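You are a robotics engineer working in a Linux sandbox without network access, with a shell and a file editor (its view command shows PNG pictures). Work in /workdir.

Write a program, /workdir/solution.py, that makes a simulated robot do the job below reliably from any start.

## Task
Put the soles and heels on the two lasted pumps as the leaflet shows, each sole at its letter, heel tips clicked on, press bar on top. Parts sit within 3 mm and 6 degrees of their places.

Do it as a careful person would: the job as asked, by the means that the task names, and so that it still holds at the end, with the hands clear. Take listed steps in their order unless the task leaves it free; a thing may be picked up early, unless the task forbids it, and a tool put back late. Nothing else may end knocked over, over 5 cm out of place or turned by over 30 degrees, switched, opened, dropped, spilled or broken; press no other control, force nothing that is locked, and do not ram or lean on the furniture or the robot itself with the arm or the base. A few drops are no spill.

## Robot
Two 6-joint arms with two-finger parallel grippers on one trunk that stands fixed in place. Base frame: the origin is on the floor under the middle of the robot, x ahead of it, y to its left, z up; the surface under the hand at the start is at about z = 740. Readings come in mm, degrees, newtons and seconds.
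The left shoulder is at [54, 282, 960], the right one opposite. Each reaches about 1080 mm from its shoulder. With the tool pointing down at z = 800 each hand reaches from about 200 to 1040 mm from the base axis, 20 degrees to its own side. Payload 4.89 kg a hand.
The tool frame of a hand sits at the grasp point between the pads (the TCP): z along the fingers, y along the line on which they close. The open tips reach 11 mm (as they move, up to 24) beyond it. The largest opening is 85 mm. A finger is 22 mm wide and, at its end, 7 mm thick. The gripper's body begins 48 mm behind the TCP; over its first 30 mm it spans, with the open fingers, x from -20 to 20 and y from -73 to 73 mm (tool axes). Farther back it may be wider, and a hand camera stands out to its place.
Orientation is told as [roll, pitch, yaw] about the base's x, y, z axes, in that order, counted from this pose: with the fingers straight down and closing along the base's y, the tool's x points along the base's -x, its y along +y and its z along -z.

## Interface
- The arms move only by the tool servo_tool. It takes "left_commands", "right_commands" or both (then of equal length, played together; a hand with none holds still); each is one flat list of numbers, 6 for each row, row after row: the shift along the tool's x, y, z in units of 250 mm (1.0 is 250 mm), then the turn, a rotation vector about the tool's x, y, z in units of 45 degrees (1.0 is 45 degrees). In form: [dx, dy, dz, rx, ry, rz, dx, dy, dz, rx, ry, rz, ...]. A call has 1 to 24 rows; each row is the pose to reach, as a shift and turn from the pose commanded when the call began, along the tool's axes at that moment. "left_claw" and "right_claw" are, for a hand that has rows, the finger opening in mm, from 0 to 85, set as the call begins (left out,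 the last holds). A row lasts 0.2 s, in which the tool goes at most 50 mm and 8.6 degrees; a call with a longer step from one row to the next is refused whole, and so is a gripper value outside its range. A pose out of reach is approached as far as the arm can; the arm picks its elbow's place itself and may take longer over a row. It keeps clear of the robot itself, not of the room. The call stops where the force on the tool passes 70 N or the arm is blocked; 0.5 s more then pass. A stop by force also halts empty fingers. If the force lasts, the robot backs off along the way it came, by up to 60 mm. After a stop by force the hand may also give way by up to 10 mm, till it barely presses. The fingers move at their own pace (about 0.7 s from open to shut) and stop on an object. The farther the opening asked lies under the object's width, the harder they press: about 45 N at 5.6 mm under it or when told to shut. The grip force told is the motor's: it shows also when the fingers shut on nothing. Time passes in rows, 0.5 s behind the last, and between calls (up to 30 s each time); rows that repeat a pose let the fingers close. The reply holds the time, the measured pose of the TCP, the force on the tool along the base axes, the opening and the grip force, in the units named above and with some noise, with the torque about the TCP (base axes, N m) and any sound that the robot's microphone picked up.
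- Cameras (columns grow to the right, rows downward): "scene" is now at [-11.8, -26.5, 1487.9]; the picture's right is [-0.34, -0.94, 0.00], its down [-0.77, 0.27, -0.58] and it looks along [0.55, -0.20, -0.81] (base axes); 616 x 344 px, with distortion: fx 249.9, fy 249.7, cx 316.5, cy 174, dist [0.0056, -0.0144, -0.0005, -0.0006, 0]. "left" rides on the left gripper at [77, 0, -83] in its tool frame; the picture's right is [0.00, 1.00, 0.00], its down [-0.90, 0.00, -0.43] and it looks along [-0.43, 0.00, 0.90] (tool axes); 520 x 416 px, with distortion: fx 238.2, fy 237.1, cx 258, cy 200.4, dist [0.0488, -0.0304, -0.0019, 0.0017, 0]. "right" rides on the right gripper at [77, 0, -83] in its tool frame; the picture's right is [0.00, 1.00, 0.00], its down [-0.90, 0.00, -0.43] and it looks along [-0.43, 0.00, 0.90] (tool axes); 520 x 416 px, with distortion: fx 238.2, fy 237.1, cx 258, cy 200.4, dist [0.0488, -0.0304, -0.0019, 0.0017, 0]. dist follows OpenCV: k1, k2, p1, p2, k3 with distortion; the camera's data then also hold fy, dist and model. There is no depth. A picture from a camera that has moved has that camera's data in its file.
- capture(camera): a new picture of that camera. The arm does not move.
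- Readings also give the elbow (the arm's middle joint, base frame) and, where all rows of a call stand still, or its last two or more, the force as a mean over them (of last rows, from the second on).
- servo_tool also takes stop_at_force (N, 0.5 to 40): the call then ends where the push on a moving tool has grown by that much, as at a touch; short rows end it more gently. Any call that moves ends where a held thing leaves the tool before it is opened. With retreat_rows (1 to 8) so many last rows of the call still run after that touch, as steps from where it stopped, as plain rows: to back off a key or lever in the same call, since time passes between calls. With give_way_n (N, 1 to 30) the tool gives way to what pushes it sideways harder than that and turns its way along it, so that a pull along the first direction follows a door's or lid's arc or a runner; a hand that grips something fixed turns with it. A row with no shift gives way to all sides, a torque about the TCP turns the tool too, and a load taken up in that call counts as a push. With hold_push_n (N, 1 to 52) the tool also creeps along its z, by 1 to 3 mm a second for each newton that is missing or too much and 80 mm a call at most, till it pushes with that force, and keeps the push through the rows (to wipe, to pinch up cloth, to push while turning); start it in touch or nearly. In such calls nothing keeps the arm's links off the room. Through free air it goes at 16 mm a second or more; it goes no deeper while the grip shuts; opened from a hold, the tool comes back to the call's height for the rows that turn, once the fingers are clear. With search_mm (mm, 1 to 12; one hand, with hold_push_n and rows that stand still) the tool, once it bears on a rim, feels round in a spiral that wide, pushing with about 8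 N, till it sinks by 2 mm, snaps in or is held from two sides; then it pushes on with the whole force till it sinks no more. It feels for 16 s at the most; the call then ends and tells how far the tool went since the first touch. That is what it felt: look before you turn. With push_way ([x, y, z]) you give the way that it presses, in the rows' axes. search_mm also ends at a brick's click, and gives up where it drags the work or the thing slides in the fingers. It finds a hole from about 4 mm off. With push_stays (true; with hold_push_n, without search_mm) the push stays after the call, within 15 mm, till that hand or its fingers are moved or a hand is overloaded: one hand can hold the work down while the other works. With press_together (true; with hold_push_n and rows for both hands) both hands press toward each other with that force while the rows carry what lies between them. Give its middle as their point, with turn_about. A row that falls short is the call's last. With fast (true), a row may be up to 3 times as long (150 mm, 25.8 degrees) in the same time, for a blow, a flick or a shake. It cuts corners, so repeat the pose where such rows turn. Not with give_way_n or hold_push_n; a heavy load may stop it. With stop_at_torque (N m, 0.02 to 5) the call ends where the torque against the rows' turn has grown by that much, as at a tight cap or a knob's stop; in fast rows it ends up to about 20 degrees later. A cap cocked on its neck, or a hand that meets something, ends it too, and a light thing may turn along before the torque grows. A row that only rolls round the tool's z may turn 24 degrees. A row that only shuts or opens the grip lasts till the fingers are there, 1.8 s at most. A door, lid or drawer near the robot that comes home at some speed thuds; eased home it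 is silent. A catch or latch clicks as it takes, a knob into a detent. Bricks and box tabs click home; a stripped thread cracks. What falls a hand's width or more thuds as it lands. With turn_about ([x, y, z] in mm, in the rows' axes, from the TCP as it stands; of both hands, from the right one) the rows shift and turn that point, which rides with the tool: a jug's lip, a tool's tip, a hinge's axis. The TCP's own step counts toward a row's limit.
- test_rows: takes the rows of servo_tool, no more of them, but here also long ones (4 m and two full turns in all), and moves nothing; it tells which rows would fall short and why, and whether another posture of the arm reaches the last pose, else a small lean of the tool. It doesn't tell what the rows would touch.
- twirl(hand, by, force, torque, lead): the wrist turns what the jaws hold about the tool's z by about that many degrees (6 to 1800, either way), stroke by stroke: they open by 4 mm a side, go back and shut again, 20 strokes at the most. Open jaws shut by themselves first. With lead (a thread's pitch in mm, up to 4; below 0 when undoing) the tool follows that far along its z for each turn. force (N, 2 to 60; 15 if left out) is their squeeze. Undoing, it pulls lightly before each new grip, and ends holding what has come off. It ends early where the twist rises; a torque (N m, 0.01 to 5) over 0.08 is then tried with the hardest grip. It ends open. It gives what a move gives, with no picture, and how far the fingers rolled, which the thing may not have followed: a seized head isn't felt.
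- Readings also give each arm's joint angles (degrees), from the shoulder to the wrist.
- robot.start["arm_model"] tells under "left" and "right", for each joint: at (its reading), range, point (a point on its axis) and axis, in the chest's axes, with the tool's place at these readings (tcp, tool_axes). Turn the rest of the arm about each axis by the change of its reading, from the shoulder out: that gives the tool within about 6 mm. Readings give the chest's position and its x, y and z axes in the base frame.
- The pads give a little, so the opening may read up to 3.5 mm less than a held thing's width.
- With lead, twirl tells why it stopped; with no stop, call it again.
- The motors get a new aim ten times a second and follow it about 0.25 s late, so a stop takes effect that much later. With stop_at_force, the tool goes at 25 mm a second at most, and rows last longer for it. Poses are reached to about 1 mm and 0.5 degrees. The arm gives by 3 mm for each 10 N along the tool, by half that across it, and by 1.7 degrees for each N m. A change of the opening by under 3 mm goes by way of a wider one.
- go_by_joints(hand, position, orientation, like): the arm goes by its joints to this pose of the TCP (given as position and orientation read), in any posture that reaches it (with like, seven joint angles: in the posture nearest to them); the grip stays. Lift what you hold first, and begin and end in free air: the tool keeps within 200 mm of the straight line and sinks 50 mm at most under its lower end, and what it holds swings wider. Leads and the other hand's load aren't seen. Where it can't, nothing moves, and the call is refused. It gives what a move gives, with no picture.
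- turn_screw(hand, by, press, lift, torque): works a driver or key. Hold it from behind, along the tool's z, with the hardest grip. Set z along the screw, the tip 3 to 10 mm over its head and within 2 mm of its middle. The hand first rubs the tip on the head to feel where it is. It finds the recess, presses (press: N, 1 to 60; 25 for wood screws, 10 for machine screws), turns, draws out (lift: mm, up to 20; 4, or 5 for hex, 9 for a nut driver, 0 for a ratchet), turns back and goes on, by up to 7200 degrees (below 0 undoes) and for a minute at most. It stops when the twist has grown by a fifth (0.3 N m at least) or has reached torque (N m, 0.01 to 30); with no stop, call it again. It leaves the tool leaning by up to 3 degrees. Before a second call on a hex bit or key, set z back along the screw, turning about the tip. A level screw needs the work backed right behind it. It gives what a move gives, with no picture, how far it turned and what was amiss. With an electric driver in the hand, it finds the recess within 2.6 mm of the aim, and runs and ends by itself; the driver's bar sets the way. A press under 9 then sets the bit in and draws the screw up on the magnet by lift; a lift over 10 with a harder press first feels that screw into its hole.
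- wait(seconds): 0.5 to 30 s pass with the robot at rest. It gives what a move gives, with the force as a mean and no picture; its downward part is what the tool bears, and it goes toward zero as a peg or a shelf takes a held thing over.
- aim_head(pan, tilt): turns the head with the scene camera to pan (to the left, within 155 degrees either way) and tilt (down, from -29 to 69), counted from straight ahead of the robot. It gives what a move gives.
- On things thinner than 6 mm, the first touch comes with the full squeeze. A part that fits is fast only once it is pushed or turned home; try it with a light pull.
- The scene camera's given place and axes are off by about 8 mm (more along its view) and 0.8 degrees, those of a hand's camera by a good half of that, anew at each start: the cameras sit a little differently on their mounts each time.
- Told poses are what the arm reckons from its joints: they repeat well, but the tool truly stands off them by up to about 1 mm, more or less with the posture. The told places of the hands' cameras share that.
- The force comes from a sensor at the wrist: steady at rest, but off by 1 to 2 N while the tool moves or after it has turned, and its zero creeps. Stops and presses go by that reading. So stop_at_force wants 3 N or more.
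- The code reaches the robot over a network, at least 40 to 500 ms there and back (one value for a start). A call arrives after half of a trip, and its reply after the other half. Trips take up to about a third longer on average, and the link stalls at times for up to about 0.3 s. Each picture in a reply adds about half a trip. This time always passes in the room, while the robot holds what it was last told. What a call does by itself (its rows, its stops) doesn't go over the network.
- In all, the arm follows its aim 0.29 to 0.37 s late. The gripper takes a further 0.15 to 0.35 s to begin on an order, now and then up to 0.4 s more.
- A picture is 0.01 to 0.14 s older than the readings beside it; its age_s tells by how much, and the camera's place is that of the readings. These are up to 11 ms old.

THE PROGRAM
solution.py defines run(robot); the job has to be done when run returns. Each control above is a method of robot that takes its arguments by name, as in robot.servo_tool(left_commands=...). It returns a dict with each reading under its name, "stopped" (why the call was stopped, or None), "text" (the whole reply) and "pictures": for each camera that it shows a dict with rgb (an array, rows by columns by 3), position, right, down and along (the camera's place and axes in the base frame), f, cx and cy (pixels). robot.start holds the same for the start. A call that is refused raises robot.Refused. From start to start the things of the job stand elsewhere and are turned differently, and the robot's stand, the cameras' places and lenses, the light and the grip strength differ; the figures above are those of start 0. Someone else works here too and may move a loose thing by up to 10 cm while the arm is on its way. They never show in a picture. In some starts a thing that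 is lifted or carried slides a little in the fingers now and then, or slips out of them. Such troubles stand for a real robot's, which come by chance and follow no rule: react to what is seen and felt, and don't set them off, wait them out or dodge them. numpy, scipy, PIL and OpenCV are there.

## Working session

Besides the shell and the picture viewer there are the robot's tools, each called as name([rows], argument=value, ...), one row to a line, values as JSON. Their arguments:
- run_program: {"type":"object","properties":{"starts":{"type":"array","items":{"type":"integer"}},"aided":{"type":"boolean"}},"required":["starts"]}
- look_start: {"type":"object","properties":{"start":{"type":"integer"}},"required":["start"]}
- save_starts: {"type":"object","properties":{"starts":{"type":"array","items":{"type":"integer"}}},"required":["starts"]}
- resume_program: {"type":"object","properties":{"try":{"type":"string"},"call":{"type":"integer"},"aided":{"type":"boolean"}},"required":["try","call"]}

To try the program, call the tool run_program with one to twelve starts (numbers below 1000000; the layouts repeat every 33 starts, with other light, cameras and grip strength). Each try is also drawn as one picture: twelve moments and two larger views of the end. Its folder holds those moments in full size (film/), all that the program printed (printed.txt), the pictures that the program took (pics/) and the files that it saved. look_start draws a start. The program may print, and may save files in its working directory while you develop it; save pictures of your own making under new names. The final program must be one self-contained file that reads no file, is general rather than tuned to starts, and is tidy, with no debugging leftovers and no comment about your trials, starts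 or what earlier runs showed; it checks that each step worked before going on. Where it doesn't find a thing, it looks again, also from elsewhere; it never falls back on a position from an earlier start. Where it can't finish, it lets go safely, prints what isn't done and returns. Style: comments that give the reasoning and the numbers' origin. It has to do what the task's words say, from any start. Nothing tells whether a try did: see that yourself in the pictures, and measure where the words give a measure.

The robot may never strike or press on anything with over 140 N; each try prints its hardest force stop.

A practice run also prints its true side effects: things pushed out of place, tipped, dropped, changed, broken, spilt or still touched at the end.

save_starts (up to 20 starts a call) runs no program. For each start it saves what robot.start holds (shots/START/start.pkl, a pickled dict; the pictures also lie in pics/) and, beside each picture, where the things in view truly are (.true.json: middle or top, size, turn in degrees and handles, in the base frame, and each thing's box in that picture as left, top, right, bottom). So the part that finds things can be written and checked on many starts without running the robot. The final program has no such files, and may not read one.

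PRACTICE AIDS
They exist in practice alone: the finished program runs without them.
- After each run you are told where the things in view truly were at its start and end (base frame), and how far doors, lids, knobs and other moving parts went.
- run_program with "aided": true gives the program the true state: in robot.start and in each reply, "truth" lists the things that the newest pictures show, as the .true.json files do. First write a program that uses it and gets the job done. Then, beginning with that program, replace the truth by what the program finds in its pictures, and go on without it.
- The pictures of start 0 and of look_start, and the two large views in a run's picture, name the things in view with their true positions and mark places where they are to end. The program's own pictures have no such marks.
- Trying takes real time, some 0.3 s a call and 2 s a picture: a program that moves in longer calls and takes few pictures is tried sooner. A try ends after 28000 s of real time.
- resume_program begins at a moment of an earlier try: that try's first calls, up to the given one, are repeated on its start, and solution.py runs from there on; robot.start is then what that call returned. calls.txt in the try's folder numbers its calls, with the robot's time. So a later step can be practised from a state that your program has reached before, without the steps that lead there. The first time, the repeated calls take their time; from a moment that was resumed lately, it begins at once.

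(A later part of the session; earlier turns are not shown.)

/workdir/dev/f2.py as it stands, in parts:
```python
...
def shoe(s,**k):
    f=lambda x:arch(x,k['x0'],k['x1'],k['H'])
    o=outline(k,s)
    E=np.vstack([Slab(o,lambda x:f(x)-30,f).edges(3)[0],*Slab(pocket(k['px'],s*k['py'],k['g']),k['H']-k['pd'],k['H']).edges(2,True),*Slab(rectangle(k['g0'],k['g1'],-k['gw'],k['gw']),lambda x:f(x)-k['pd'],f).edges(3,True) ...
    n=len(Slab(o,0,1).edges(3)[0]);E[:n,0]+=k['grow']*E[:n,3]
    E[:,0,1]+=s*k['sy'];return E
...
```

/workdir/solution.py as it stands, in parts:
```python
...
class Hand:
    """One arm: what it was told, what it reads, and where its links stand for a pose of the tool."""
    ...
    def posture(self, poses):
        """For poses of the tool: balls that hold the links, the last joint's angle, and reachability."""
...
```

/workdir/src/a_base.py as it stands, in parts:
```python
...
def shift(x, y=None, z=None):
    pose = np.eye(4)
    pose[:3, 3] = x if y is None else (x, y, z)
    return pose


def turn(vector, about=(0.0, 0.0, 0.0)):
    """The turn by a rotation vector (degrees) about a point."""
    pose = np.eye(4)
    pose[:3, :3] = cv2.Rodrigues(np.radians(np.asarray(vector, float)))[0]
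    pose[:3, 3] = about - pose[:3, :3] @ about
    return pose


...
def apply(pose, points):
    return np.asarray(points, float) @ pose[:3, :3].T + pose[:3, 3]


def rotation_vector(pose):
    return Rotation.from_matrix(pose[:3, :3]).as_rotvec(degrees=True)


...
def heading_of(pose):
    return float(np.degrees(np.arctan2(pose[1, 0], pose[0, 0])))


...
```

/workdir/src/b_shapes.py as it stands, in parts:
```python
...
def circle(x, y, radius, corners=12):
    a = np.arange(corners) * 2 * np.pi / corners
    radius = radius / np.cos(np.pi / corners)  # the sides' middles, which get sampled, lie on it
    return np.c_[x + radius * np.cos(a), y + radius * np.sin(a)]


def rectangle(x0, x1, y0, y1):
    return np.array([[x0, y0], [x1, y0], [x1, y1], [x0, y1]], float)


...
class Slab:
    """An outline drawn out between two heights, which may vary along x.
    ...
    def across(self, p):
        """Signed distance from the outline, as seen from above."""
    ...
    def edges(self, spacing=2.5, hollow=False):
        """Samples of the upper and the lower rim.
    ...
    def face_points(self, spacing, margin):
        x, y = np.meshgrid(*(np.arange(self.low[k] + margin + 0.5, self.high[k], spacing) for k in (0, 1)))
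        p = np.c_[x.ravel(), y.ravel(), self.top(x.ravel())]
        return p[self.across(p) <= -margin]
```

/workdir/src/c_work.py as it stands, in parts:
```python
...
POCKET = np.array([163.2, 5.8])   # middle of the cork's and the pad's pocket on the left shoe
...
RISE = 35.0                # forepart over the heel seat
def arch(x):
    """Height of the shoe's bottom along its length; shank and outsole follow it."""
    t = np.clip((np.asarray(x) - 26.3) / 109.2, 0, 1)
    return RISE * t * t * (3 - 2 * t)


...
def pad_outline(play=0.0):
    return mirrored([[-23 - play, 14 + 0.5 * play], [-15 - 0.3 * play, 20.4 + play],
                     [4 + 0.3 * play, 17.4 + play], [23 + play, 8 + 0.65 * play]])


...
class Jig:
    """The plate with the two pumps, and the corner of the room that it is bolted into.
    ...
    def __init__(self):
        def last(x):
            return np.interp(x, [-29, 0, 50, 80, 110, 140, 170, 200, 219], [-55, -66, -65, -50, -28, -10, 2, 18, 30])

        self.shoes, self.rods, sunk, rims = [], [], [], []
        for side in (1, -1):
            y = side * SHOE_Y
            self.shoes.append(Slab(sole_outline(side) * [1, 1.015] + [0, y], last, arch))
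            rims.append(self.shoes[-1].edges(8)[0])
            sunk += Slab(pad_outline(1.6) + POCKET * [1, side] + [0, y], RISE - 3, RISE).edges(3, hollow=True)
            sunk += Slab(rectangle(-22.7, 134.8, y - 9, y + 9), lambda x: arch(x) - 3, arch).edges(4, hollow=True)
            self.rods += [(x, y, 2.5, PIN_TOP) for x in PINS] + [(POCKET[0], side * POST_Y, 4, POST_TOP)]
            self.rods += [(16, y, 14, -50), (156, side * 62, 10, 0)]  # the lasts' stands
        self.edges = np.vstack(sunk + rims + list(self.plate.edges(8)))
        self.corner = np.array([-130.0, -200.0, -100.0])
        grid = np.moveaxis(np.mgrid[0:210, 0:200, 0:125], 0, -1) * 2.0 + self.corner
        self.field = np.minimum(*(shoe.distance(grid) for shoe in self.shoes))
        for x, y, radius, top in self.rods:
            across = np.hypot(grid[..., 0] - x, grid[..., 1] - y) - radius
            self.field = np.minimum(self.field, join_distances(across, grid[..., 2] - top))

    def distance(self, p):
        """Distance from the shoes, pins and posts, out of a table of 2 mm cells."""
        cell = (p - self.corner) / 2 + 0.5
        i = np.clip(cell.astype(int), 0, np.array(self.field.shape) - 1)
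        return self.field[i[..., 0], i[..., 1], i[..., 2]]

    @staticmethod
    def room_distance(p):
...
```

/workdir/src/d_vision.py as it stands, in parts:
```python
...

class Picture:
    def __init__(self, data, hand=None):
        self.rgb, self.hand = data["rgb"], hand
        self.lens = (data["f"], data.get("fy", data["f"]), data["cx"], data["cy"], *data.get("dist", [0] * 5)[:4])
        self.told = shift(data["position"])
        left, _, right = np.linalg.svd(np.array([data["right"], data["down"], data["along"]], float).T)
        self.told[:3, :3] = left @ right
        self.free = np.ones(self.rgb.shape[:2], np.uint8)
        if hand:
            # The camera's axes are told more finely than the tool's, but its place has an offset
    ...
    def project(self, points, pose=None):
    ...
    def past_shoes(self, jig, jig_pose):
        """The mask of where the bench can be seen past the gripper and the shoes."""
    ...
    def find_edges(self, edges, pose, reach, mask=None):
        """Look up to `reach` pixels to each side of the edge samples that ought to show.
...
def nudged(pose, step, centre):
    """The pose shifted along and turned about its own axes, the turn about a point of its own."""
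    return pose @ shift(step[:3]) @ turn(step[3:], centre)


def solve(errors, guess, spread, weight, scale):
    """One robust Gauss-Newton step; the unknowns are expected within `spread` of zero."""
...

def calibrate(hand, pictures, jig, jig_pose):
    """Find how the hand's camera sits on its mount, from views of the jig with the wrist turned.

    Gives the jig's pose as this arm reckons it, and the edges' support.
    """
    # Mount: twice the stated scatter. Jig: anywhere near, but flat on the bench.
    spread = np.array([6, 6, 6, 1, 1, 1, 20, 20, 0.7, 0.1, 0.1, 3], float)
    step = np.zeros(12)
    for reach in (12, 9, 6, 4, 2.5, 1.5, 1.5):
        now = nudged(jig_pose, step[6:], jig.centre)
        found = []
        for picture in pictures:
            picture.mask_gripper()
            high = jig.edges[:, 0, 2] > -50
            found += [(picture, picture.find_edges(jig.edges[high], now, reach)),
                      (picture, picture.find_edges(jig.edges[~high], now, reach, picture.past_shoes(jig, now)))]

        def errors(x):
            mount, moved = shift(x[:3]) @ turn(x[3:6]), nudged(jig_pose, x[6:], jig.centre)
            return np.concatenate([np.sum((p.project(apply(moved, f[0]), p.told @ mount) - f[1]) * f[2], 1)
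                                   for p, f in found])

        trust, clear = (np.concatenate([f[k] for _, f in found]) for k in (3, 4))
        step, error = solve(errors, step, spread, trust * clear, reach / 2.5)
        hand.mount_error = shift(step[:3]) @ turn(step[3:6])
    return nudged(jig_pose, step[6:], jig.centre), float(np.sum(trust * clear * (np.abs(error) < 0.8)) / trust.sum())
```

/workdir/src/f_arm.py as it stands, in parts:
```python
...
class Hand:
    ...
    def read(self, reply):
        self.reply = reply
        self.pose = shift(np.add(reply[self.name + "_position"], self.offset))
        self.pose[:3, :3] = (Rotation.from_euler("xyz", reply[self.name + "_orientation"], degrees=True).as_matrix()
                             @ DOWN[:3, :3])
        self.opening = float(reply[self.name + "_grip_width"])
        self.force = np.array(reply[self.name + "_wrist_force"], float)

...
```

```bash
cd /workdir && ls runs/009_start20 && cat runs/009_start20/calls.txt | cut -c1-260 && cat runs/009_start20/printed.txt
```

```text
calls.txt
film
film.png
pics
printed.txt
solution.py
survey.pkl
1 5.2 s servo_tool
2 7.7 s servo_tool
3 10.0 s servo_tool
4 10.2 s capture
5 12.3 s servo_tool
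6 12.3 s capture
7 14.7 s servo_tool
8 14.7 s capture
9 17.8 s servo_tool
10 17.9 s capture
11 23.4 s servo_tool
12 24.5 s servo_tool
13 24.6 s capture
14 28.5 s servo_tool
15 28.5 s capture
16 29.4 s servo_tool
17 31.9 s servo_tool
18 32.0 s capture
19 34.1 s servo_tool
20 34.2 s capture
21 36.3 s servo_tool
22 36.3 s capture
23 39.3 s servo_tool
24 39.3 s capture
25 44.9 s servo_tool
26 46.8 s servo_tool
27 46.8 s capture
28 48.0 s servo_tool
29 48.0 s capture
30 48.9 s servo_tool
None (167.40053290012375, 144.41770307471774)
```

View /workdir/start0/pics/000_scene.png

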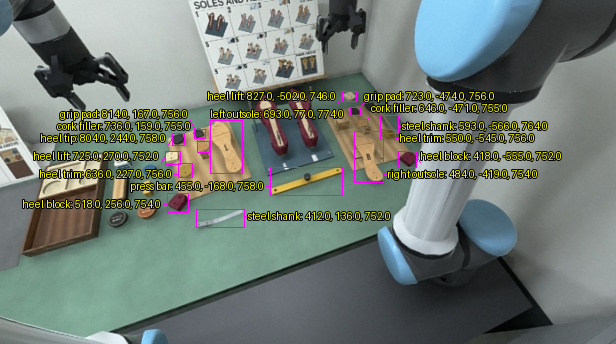

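```bash
cd /workdir && cat > build.sh <<'EOF'
#!/bin/bash
# usage: build.sh [extra files]  -> solution.py
cd /workdir
cat src/*.py "$@" > solution.py
cat src/*.py > dev/sol.py
EOF
chmod +x build.sh; cat src/*.py > dev/sol.py; cd dev; cat > t.py <<'EOF'
from sol import *
import pickle
np.set_printoptions(precision=1,suppress=True,linewidth=150)
d=pickle.load(open('../runs/009_start20/survey.pkl','rb'))
class R: start=d['start']
H={n:Hand(R,n) for n in('left','right')}
print(d['J'][:3,3])
for n,tag,p,pose,op in d['log']:
    b,r,w=H[n].posture(pose)
    print(n,tag,pose[:3,3],pose[:3,2],round(float(r)),w)
print({k:v for k,v in d['start'].items() if k not in('pictures','truth','text','arm_model')})
print(d['start']['arm_model']['left'])
EOF
python t.py
```

```text
[ 546. -392.  835.]
right survey [ 419.7 -668.8 1039.7] [-0.  -0.1 -1. ] -50 True
right survey [ 669.8 -659.1 1041.3] [-0.  -0.2 -1. ] -29 True
right survey [ 582.5 -391.7 1012.6] [ 0. -0. -1.] -12 True
right cal [ 589.5 -411.1  970.2] [ 0.2 -0.1 -1. ] -100 True
right cal [ 575.  -369.8  966.1] [ 0.4  0.  -0.9] 100 True
right survey [ 400.4 -361.7 1039.9] [-0.  0. -1.] -13 True
left survey [ 420.3   22.9 1040. ] [-0. -0. -1.] -32 True
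left survey [ 670.4   19.4 1039.5] [-0.  -0.1 -1. ] -20 True
left survey [ 650.6 -183.9 1030.5] [-0.  -0.1 -1. ] -35 True
left cal [ 594.2 -288.3  956.3] [ 0.  -0.8 -0.6] -100 True
left cal [ 515.3 -327.4  964.6] [ 0.8 -0.2 -0.6] 100 True
left survey [ 509.6 -320.9  968.7] [ 0.7 -0.2 -0.6] 92 True
{'stopped': None, 't': 0.0, 'left_position': [559.3, 27.9, 1062.8], 'left_orientation': [0.0, 0.0, 0.0], 'left_wrist_force': [0.0, 0.0, 0.0], 'left_ft_torque': [0.0, 0.0, 0.0], 'left_grip_width': 85.2, 'left_grasp_force': 0.2, 'left_joint angles': [26.0, 18.3, 0.0, 80.3, 98.6, 90.0, 25.9], 'left_elbow': [177.0, 354.8, 1364.1], 'right_position': [398.0, -520.8, 1157.6], 'right_orientation': [-0.1, 0.0, 0.1], 'right_wrist_force': [0.0, 0.0, 0.0], 'right_ft_torque': [0.0, 0.0, 0.0], 'right_grip_width': 85.2, 'right_grasp_force': 0.0, 'right_joint angles': [-38.9, -22.6, 0.0, 105.7, 83.2, 90.1, -38.9], 'right_elbow': [-62.0, -312.1, 1352.1], 'chest position': [-0.0, 0.1, 960.1], 'chest axes': [[1.0, 0.0004, 0.0], [-0.0004, 1.0, 0.0], [0.0, 0.0, 1.0]], 'head pan, tilt': [-20.7, 51.4]}
{'at': [25.97, 18.29, 0.0, 80.3, 98.55, 90.0, 25.95], 'range': [[-170.0, 170.0], [-95.0, 112.0], [0.0, 0.0], [2.0, 164.0], [-66.0, 273.0], [-170.0, 170.0], [-175.0, 175.0]], 'point': [[60.0, 420.0, 0.0], [-0.4, 295.9, 0.0], [-0.4, 295.9, 0.0], [176.8, 355.3, 403.5], [525.3, 185.5, 345.0], [469.7, 71.4, 345.0], [559.5, 27.6, 245.0]], 'axis': [[0.0, 0.0, -1.0], [0.438, 0.899, 0.0], [0.0, 0.0, 0.0], [0.438, 0.899, 0.0], [-0.438, -0.899, 0.0], [0.899, -0.438, -0.0006], [0.0005, -0.0003, 1.0]], 'slides': [False, False, False, False, False, False, False], 'tcp': [559.4, 27.7, 102.9], 'tool_axes': [[-1.0, 0.0005, 0.0005], [0.0005, 1.0, 0.0003], [-0.0005, 0.0003, -1.0]]}
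```

```bash
cd /workdir/dev; df -h /workdir | tail -1; cat > t.py <<'EOF'
from sol import *
import pickle,time
np.set_printoptions(precision=2,suppress=True,linewidth=150)
jig=Jig()
for s in (0,2,20,28):
    d=pickle.load(open(f'../runs/009_start{s}/survey.pkl','rb'))
    class R: start=d['start']
    H={n:Hand(R,n) for n in('left','right')}
    P=[]
    for n,tag,p,pose,op in d['log']:
        h=H[n];h.pose=pose;h.opening=op;P.append(Picture(p,h))
    J=d['J']
    for n in('right','left'):
        t=time.time();h=H[n]
        J2,sup=calibrate(h,[p for p in P if p.hand is h],jig,J)
        print(s,n,d['J'][:3,3],J2[:3,3],rotation_vector(J2),round(sup,2),h.mount_error[:3,3],rotation_vector(h.mount_error),round(time.time()-t,1))
        if n=='right':J=J2
EOF
python t.py; ls ../runs/009_start0/pics | head -5; cat ../runs/009_start0/pics/$(ls ../runs/009_start0/pics | grep json | tail -1) | head -c 700; python - <<'EOF'
import json,glob,collections
D=collections.defaultdict(list)
for f in glob.glob('/workdir/shots/*/pics/*.true.json'):
    t=json.load(open(f))
    for x in (t if isinstance(t,list) else t.get('things',[])):
        D[x['name']].append(x)
for k,v in D.items():print(k,len(v),v[0].get('size'),v[0].get('centre'))
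EOF
```

```text
/dev/vda        252G  2.1G   80G   3% /
0 right [ 576. -161.  835.] [ 581.65 -163.87  835.15] [ 0.02 -0.05  0.39] 0.51 [ 7.3  -0.85 -2.41] [ 0.42 -0.16  0.13] 0.4
0 left [ 576. -161.  835.] [ 585.41 -170.26  835.31] [-0.01 -0.09  2.22] 0.45 [1.34 6.84 7.25] [ 0.92 -0.29 -1.37] 0.3
2 right [ 534. -404.  835.] [ 538.53 -402.94  834.94] [-0.04  0.   -0.04] 0.23 [-1.01 -1.17 -2.46] [-0.65 -0.05  0.14] 0.3
2 left [ 534. -404.  835.] [ 538.92 -401.73  834.81] [-0.03 -0.01 -0.7 ] 0.18 [-5.49 -1.96 -2.84] [-0.54  1.26  0.47] 0.3
20 right [ 546. -392.  835.] [ 544.8  -392.17  835.05] [ 0.01 -0.02 -0.16] 0.22 [-4.86 -2.51  2.91] [-0.55  0.97 -1.86] 0.4
20 left [ 546. -392.  835.] [ 543.76 -393.09  835.1 ] [ 0.03 -0.03  0.82] 0.19 [-0.02 -6.49  1.05] [-0.56  0.02 -1.43] 0.3
28 right [ 540. -164.  835.] [ 540.46 -164.1   834.96] [0.02 0.02 0.43] 0.22 [ 5.27 -4.32 -4.18] [-0.29 -0.43  0.03] 0.3
28 left [ 540. -164.  835.] [ 548.87 -167.46  834.96] [0.03 0.04 0.02] 0.27 [-5.59 -1.27 -2.41] [-0.27  0.77  0.78] 0.3
000_left.json
000_left.png
000_right.json
000_right.png
000_scene.json
{"position": [376.6, 38.7, 1125.8], "right": [0.0003, 0.9966, -0.0834], "down": [0.9147, 0.0334, 0.4028], "along": [0.4041, -0.0765, -0.9115], "f": 238.2, "cx": 258.0, "cy": 200.4, "fy": 237.1, "dist": [0.0488, -0.0304, -0.0019, 0.0017, 0], "model": "radial", "age_s": 0.113}steel shank 198 [14.0, 142.0, 36.0] [434.0, -73.0, 752.0]
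cork filler 198 [41.0, 46.0, 3.0] [697.0, 59.0, 755.0]
left outsole 99 [73.0, 248.0, 41.0] [648.0, -19.0, 774.0]
grip pad 198 [41.0, 46.0, 5.0] [775.0, 61.0, 756.0]
heel block 198 [51.0, 55.0, 16.0] [353.0, 154.0, 748.0]
heel trim 198 [46.0, 50.0, 4.0] [602.0, 135.0, 756.0]
heel lift 198 [45.0, 49.0, 12.0] [766.0, 227.0, 746.0]
right outsole 99 [73.0, 248.0, 41.0] [650.0, -422.0, 774.0]
press bar 99 [260.0, 24.0, 36.0] [402.0, -326.0, 758.0]
heel tip 99 [42.0, 47.0, 8.0] [770.0, 139.0, 758.0]
```

```bash
cd /workdir/dev; cat > viz.py <<'EOF'
import cv2,numpy as np
from sol import *
def overlay(pic,items,scale=3,box=None,gain=1.0,reach=None,size=None):
    """items: list of (edges,pose,colour)"""
    pts=[(pic.project(apply(T,e[:,0])),c) for e,T,c in items]
    if box is None:
        a=np.vstack([p for p,_ in pts]);box=np.r_[a.min(0)-12,a.max(0)+12]
    box=np.array(box,float)
    if size:
        c=(box[:2]+box[2:])/2;scale=min(size[0]/(box[2]-box[0]),size[1]/(box[3]-box[1]));box=np.r_[c-np.array(size)/scale/2,c+np.array(size)/scale/2]
    M=np.array([[scale,0,-box[0]*scale],[0,scale,-box[1]*scale]])
    im=cv2.warpAffine(np.ascontiguousarray(pic.rgb[...,::-1]),M,size or (int((box[2]-box[0])*scale),int((box[3]-box[1])*scale)),flags=cv2.INTER_CUBIC)
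    im=np.clip(im*float(gain),0,255).astype(np.uint8)
    for (e,T,c),(p,_) in zip(items,pts):
        if reach:
            f=pic.find_edges(e,T,reach);p=pic.project(apply(T,f[0]))
        for q in (p-box[:2])*scale:
            if np.abs(q).max()<5000:cv2.circle(im,(int(q[0]*16),int(q[1]*16)),14,c,-1,cv2.LINE_AA,4)
    return im
def sheet(ims,cols,name='a.png'):
    h=max(i.shape[0] for i in ims);w=max(i.shape[1] for i in ims);rows=-(-len(ims)//cols)
    out=np.zeros((rows*h,cols*w,3),np.uint8)
    for k,i in enumerate(ims):out[k//cols*h:k//cols*h+i.shape[0],k%cols*w:k%cols*w+i.shape[1]]=i
    cv2.imwrite('/workdir/dev/'+name,out)
def label(im,text,y=14,c=(255,255,255)):
    cv2.putText(im,text,(3,y),0,0.45,(0,0,0),3,cv2.LINE_AA);cv2.putText(im,text,(3,y),0,0.45,c,1,cv2.LINE_AA);return im
EOF
cat > t.py <<'EOF'
from viz import *
import pickle,time
np.set_printoptions(precision=2,suppress=True,linewidth=150)
jig=Jig();ims=[]
for s in (0,28):
    d=pickle.load(open(f'../runs/009_start{s}/survey.pkl','rb'))
    class R: start=d['start']
    H={n:Hand(R,n) for n in('left','right')}
    P=[]
    for n,tag,p,pose,op in d['log']:
        h=H[n];h.pose=pose;h.opening=op;P.append(Picture(p,h))
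    J=d['J'];h=H['right']
    J2,sup=calibrate(h,[p for p in P if p.hand is h],jig,J)
    for p in P[2:5]:ims.append(overlay(p,[(jig.edges,J2,(0,255,0))],size=(600,600),reach=2))
sheet(ims,3)
EOF
python t.py
```

```text
(no output)
```

View /workdir/dev/a.png

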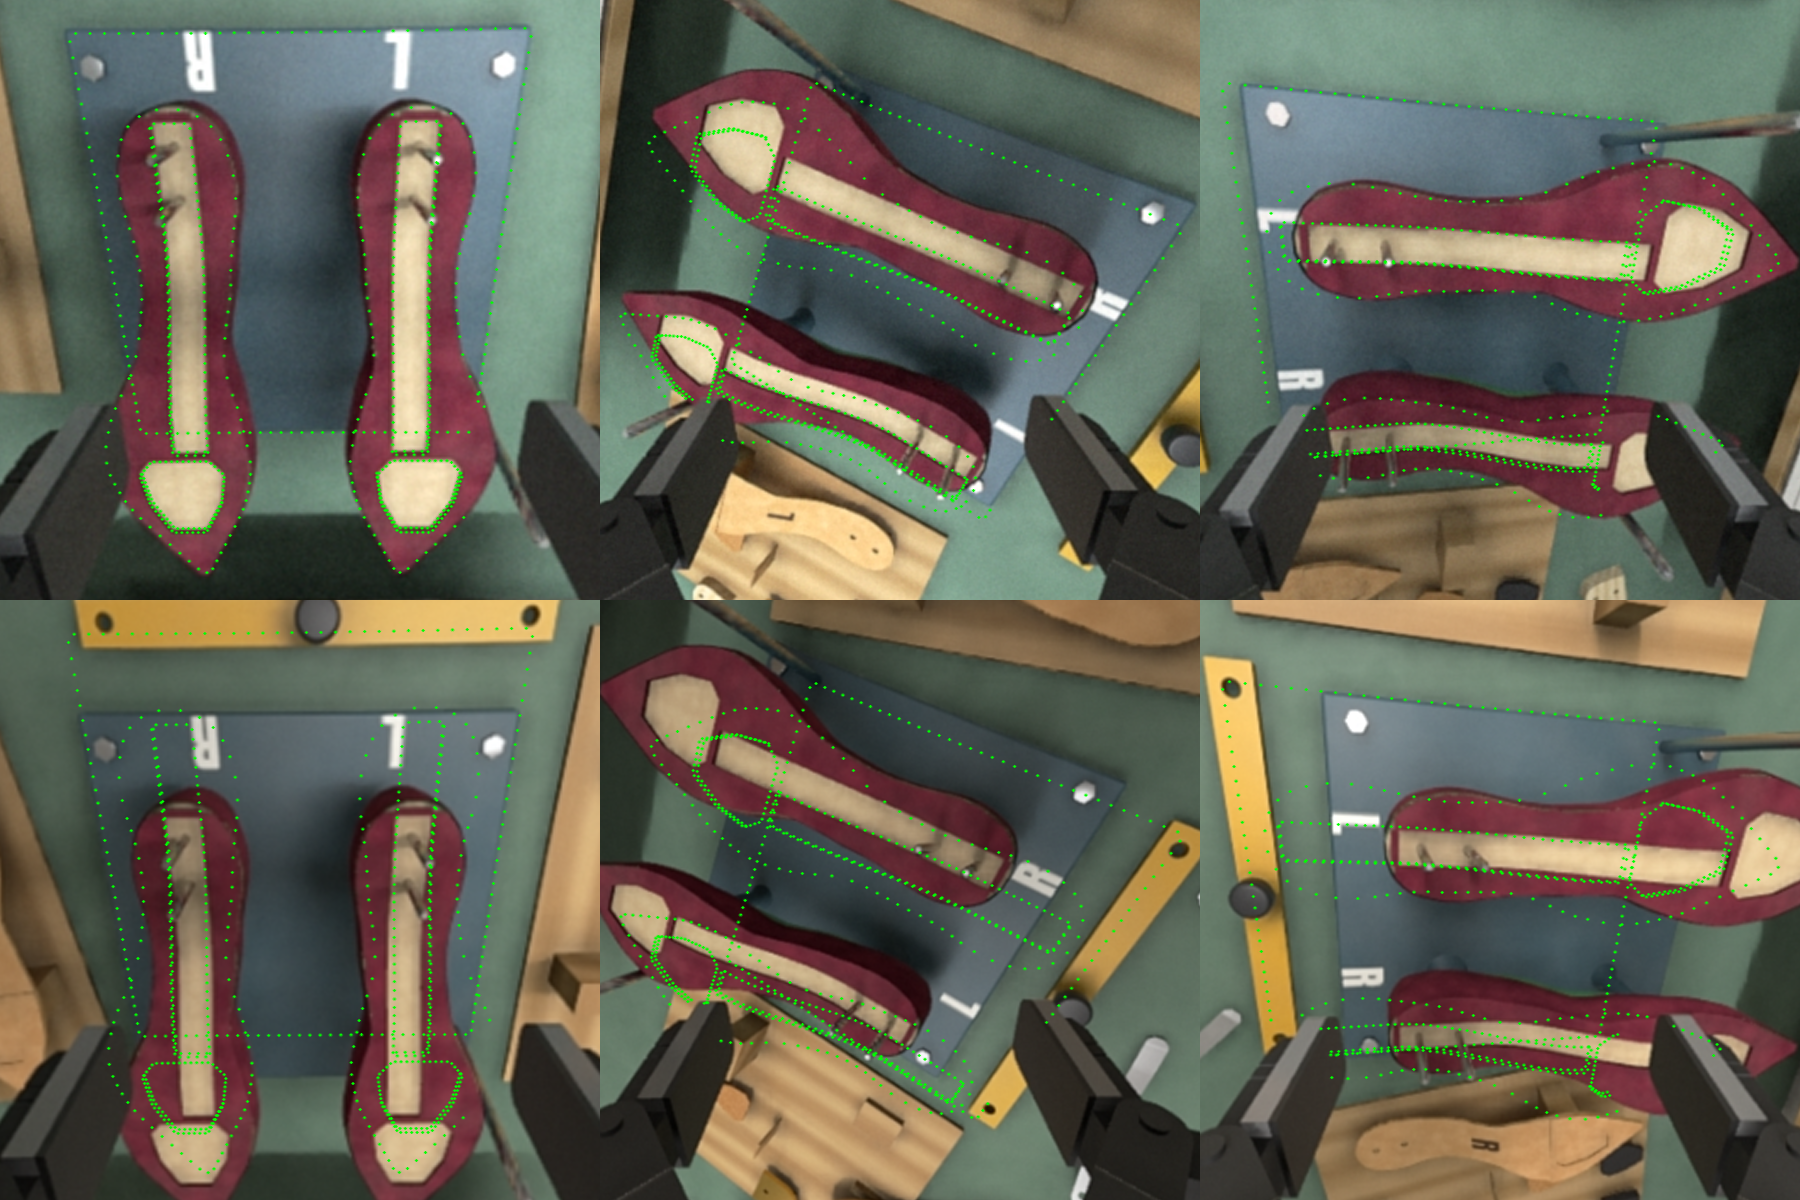

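```bash
cd /workdir && python - <<'EOF'
s=open('src/d_vision.py').read()
i=s.index('def calibrate')
s=s[:i]+'''def spot_jig(picture, jig, guess, reach, step):
    """Search for the maroon shoes with their pale grooves and pockets. Gives the pose and its score."""
    red, green, blue = np.moveaxis(picture.rgb + np.float32(3), 2, 0)
    maroon = cv2.GaussianBlur(np.float32((red > 1.55 * green) & (blue > 0.9 * green) & (red > 30)), (0, 0), 1)
    for headings in ((-8, -4, 0, 4, 8), (-2, -1, 0, 1, 2)):
        moves = np.mgrid[-reach:reach + 0.1:step, -reach:reach + 0.1:step, 0:1].reshape(3, -1).T
        trials = []
        for heading in headings:
            pose = guess @ turn([0, 0, heading], jig.centre)
            on, off = (sample(maroon, picture.project(apply(pose, p) + moves[:, None])).mean(1)
                       for p in (jig.maroon, jig.pale))
            merit = on * (1 - off)
            trials.append((shift(moves[merit.argmax()]) @ pose, merit.max()))
        guess, score = max(trials, key=lambda trial: trial[1])
        reach, step = step, step / 4
    return guess, score


def calibrate(hand, pictures, jig, guess):
    """Find how the hand's camera sits on its mount, from views of the jig with the wrist turned.

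    Gives the jig's pose as this arm reckons it, and the edges' support.
    """
    spotted = [(picture, *spot_jig(picture, jig, guess, 48, 4)) for picture in pictures]
    views = [(picture, pose) for picture, pose, score in spotted if score > 0.6]
    if len(views) < 2:
        return guess, 0.0
    # Mount: twice the stated scatter. Jig: anywhere near, but flat on the bench.
    spread = np.array([6, 6, 6, 1, 1, 1, 20, 20, 0.7, 0.1, 0.1, 3], float)
    guess, step = views[0][1], np.zeros(12)
    for reach in (5, 4, 2.5, 1.5, 1.5):
        found = []
        for picture, pose in views:
            high = jig.edges[:, 0, 2] > -50
            found += [(picture, picture.find_edges(jig.edges[high], pose, reach)),
                      (picture, picture.find_edges(jig.edges[~high], pose, reach, picture.past_shoes(jig, pose)))]

        def errors(x):
            mount, moved = shift(x[:3]) @ turn(x[3:6]), nudged(guess, x[6:], jig.centre)
            return np.concatenate([np.sum((p.project(apply(moved, f[0]), p.told @ mount) - f[1]) * f[2], 1)
                                   for p, f in found])

        trust, clear = (np.concatenate([f[k] for _, f in found]) for k in (3, 4))
        for scale in (20, 6, 2) if reach == 5 else (reach / 2.5,):
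            step, error = solve(errors, step, spread, trust * clear, scale)
        hand.mount_error = shift(step[:3]) @ turn(step[3:6])
        views = [(picture, nudged(guess, step[6:], jig.centre)) for picture, _ in views]
    return views[0][1], float(np.sum(trust * clear * (np.abs(error) < 0.8)) / trust.sum())


'''
s=s.replace('''class Picture:
''','''def sample(image, pixels):
    return cv2.remap(image, np.float32(pixels), None, cv2.INTER_LINEAR)


class Picture:
''')
open('src/d_vision.py','w').write(s)
s=open('src/c_work.py').read()
s=s.replace('''        self.shoes, self.rods, sunk, rims = [], [], [], []
''','''        self.shoes, self.rods, hollows = [], [], []
''').replace('''            rims.append(self.shoes[-1].edges(8)[0])
            sunk += Slab(pad_outline(1.6) + POCKET * [1, side] + [0, y], RISE - 3, RISE).edges(3, hollow=True)
            sunk += Slab(rectangle(-22.7, 134.8, y - 9, y + 9), lambda x: arch(x) - 3, arch).edges(4, hollow=True)
''','''            hollows += [Slab(pad_outline(1.6) + POCKET * [1, side] + [0, y], RISE - 3, RISE),
                        Slab(rectangle(-22.7, 134.8, y - 9, y + 9), lambda x: arch(x) - 3, arch)]
''').replace('''        self.edges = np.vstack(sunk + rims + list(self.plate.edges(8)))
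''','''        self.edges = np.vstack([rim for hollow in hollows for rim in hollow.edges(3.5, hollow=True)]
                               + [shoe.edges(8)[0] for shoe in self.shoes] + list(self.plate.edges(8)))
        self.pale = np.vstack([hollow.face_points(11, 2) for hollow in hollows])
        bottoms = np.vstack([shoe.face_points(11, 2) for shoe in self.shoes])
        self.maroon = bottoms[np.all([hollow.across(bottoms) > 2 for hollow in hollows], 0)]
''')
s=s.replace('''        cell = (p - self.corner) / 2 + 0.5
        i = np.clip(cell.astype(int), 0, np.array(self.field.shape) - 1)
        return self.field[i[..., 0], i[..., 1], i[..., 2]]
''','''        cell = (p - self.corner) / 2
        kept = np.clip(cell, 0, np.array(self.field.shape) - 1)
        i = (kept + 0.5).astype(int)
        return self.field[i[..., 0], i[..., 1], i[..., 2]] + np.abs(cell - kept).max(-1) * 1.5
''')
open('src/c_work.py','w').write(s)
EOF
./build.sh; cd dev; cat > t.py <<'EOF'
from viz import *
import pickle,time
np.set_printoptions(precision=2,suppress=True,linewidth=150)
jig=Jig();ims=[];print(len(jig.pale),len(jig.maroon))
for s in (0,2,20,28):
    d=pickle.load(open(f'../runs/009_start{s}/survey.pkl','rb'))
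    class R: start=d['start']
    H={n:Hand(R,n) for n in('left','right')}
    P=[]
    for n,tag,p,pose,op in d['log']:
        h=H[n];h.pose=pose;h.opening=op;P.append(Picture(p,h))
    t=time.time();J,sc=spot_jig(Picture(d['start']['pictures']['scene']),jig,shift(600,-150,835),480,8);print(J[:3,3],heading_of(J),sc,time.time()-t)
    for n in('right','left'):
        t=time.time();h=H[n]
        J2,sup=calibrate(h,[p for p in P if p.hand is h],jig,J)
        print(s,n,J2[:3,3],rotation_vector(J2),round(sup,2),h.mount_error[:3,3],rotation_vector(h.mount_error),round(time.time()-t,1))
        if s==28:
            for p in [p for p in P if p.hand is h][2:5]:ims.append(overlay(p,[(jig.edges,J2,(0,255,0))],size=(600,600),reach=2))
sheet(ims,3)
EOF
python t.py
```

```text
80 93
[ 616. -164.  835.] 0.0 0.7504958 1.467611312866211
0 right [ 586.94 -170.15  835.13] [ 0.03 -0.03  0.18] 0.84 [-1.98  5.15 -0.53] [0.6  0.38 0.44] 0.4
0 left [ 587.4  -169.84  835.58] [ 0.01 -0.05  0.04] 0.81 [ 3.44 -0.94  8.66] [-0.59 -0.22  0.2 ] 0.4
[ 576.01 -420.69  835.  ] -1.0 0.75558454 1.5496704578399658
2 right [ 587.51 -420.43  835.34] [ 0.03 -0.1   0.22] 0.83 [-0.32 -1.02  2.21] [-0.2  -0.23 -0.11] 0.4
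2 left [ 588.26 -420.09  835.76] [-0.03 -0.04 -0.14] 0.81 [ 1.09  0.9  -0.41] [-0.29  0.63 -0.6 ] 0.3
[ 582.01 -406.69  835.  ] -1.0 0.66530895 1.693110466003418
20 right [ 587.11 -419.98  835.23] [ 0.01 -0.1   0.15] 0.77 [ 0.34  0.84 13.68] [-0.39  0.02  0.21] 0.4
20 left [ 586.32 -420.01  835.27] [ 0.05 -0.04 -0.07] 0.8 [ 0.77 -6.06 -3.18] [ 0.17  0.05 -0.56] 0.4
[ 572.01 -164.69  835.  ] -1.0 0.76590765 1.7332463264465332
28 right [ 587.99 -170.66  835.03] [ 0.11 -0.13  0.1 ] 0.81 [-2.15  0.53 -2.39] [-0.29 -0.23  0.25] 0.5
28 left [ 586.78 -170.79  835.4 ] [ 0.01 -0.03 -0.12] 0.84 [-2.05 -4.22  1.38] [-0.52  0.08  0.17] 0.4
```

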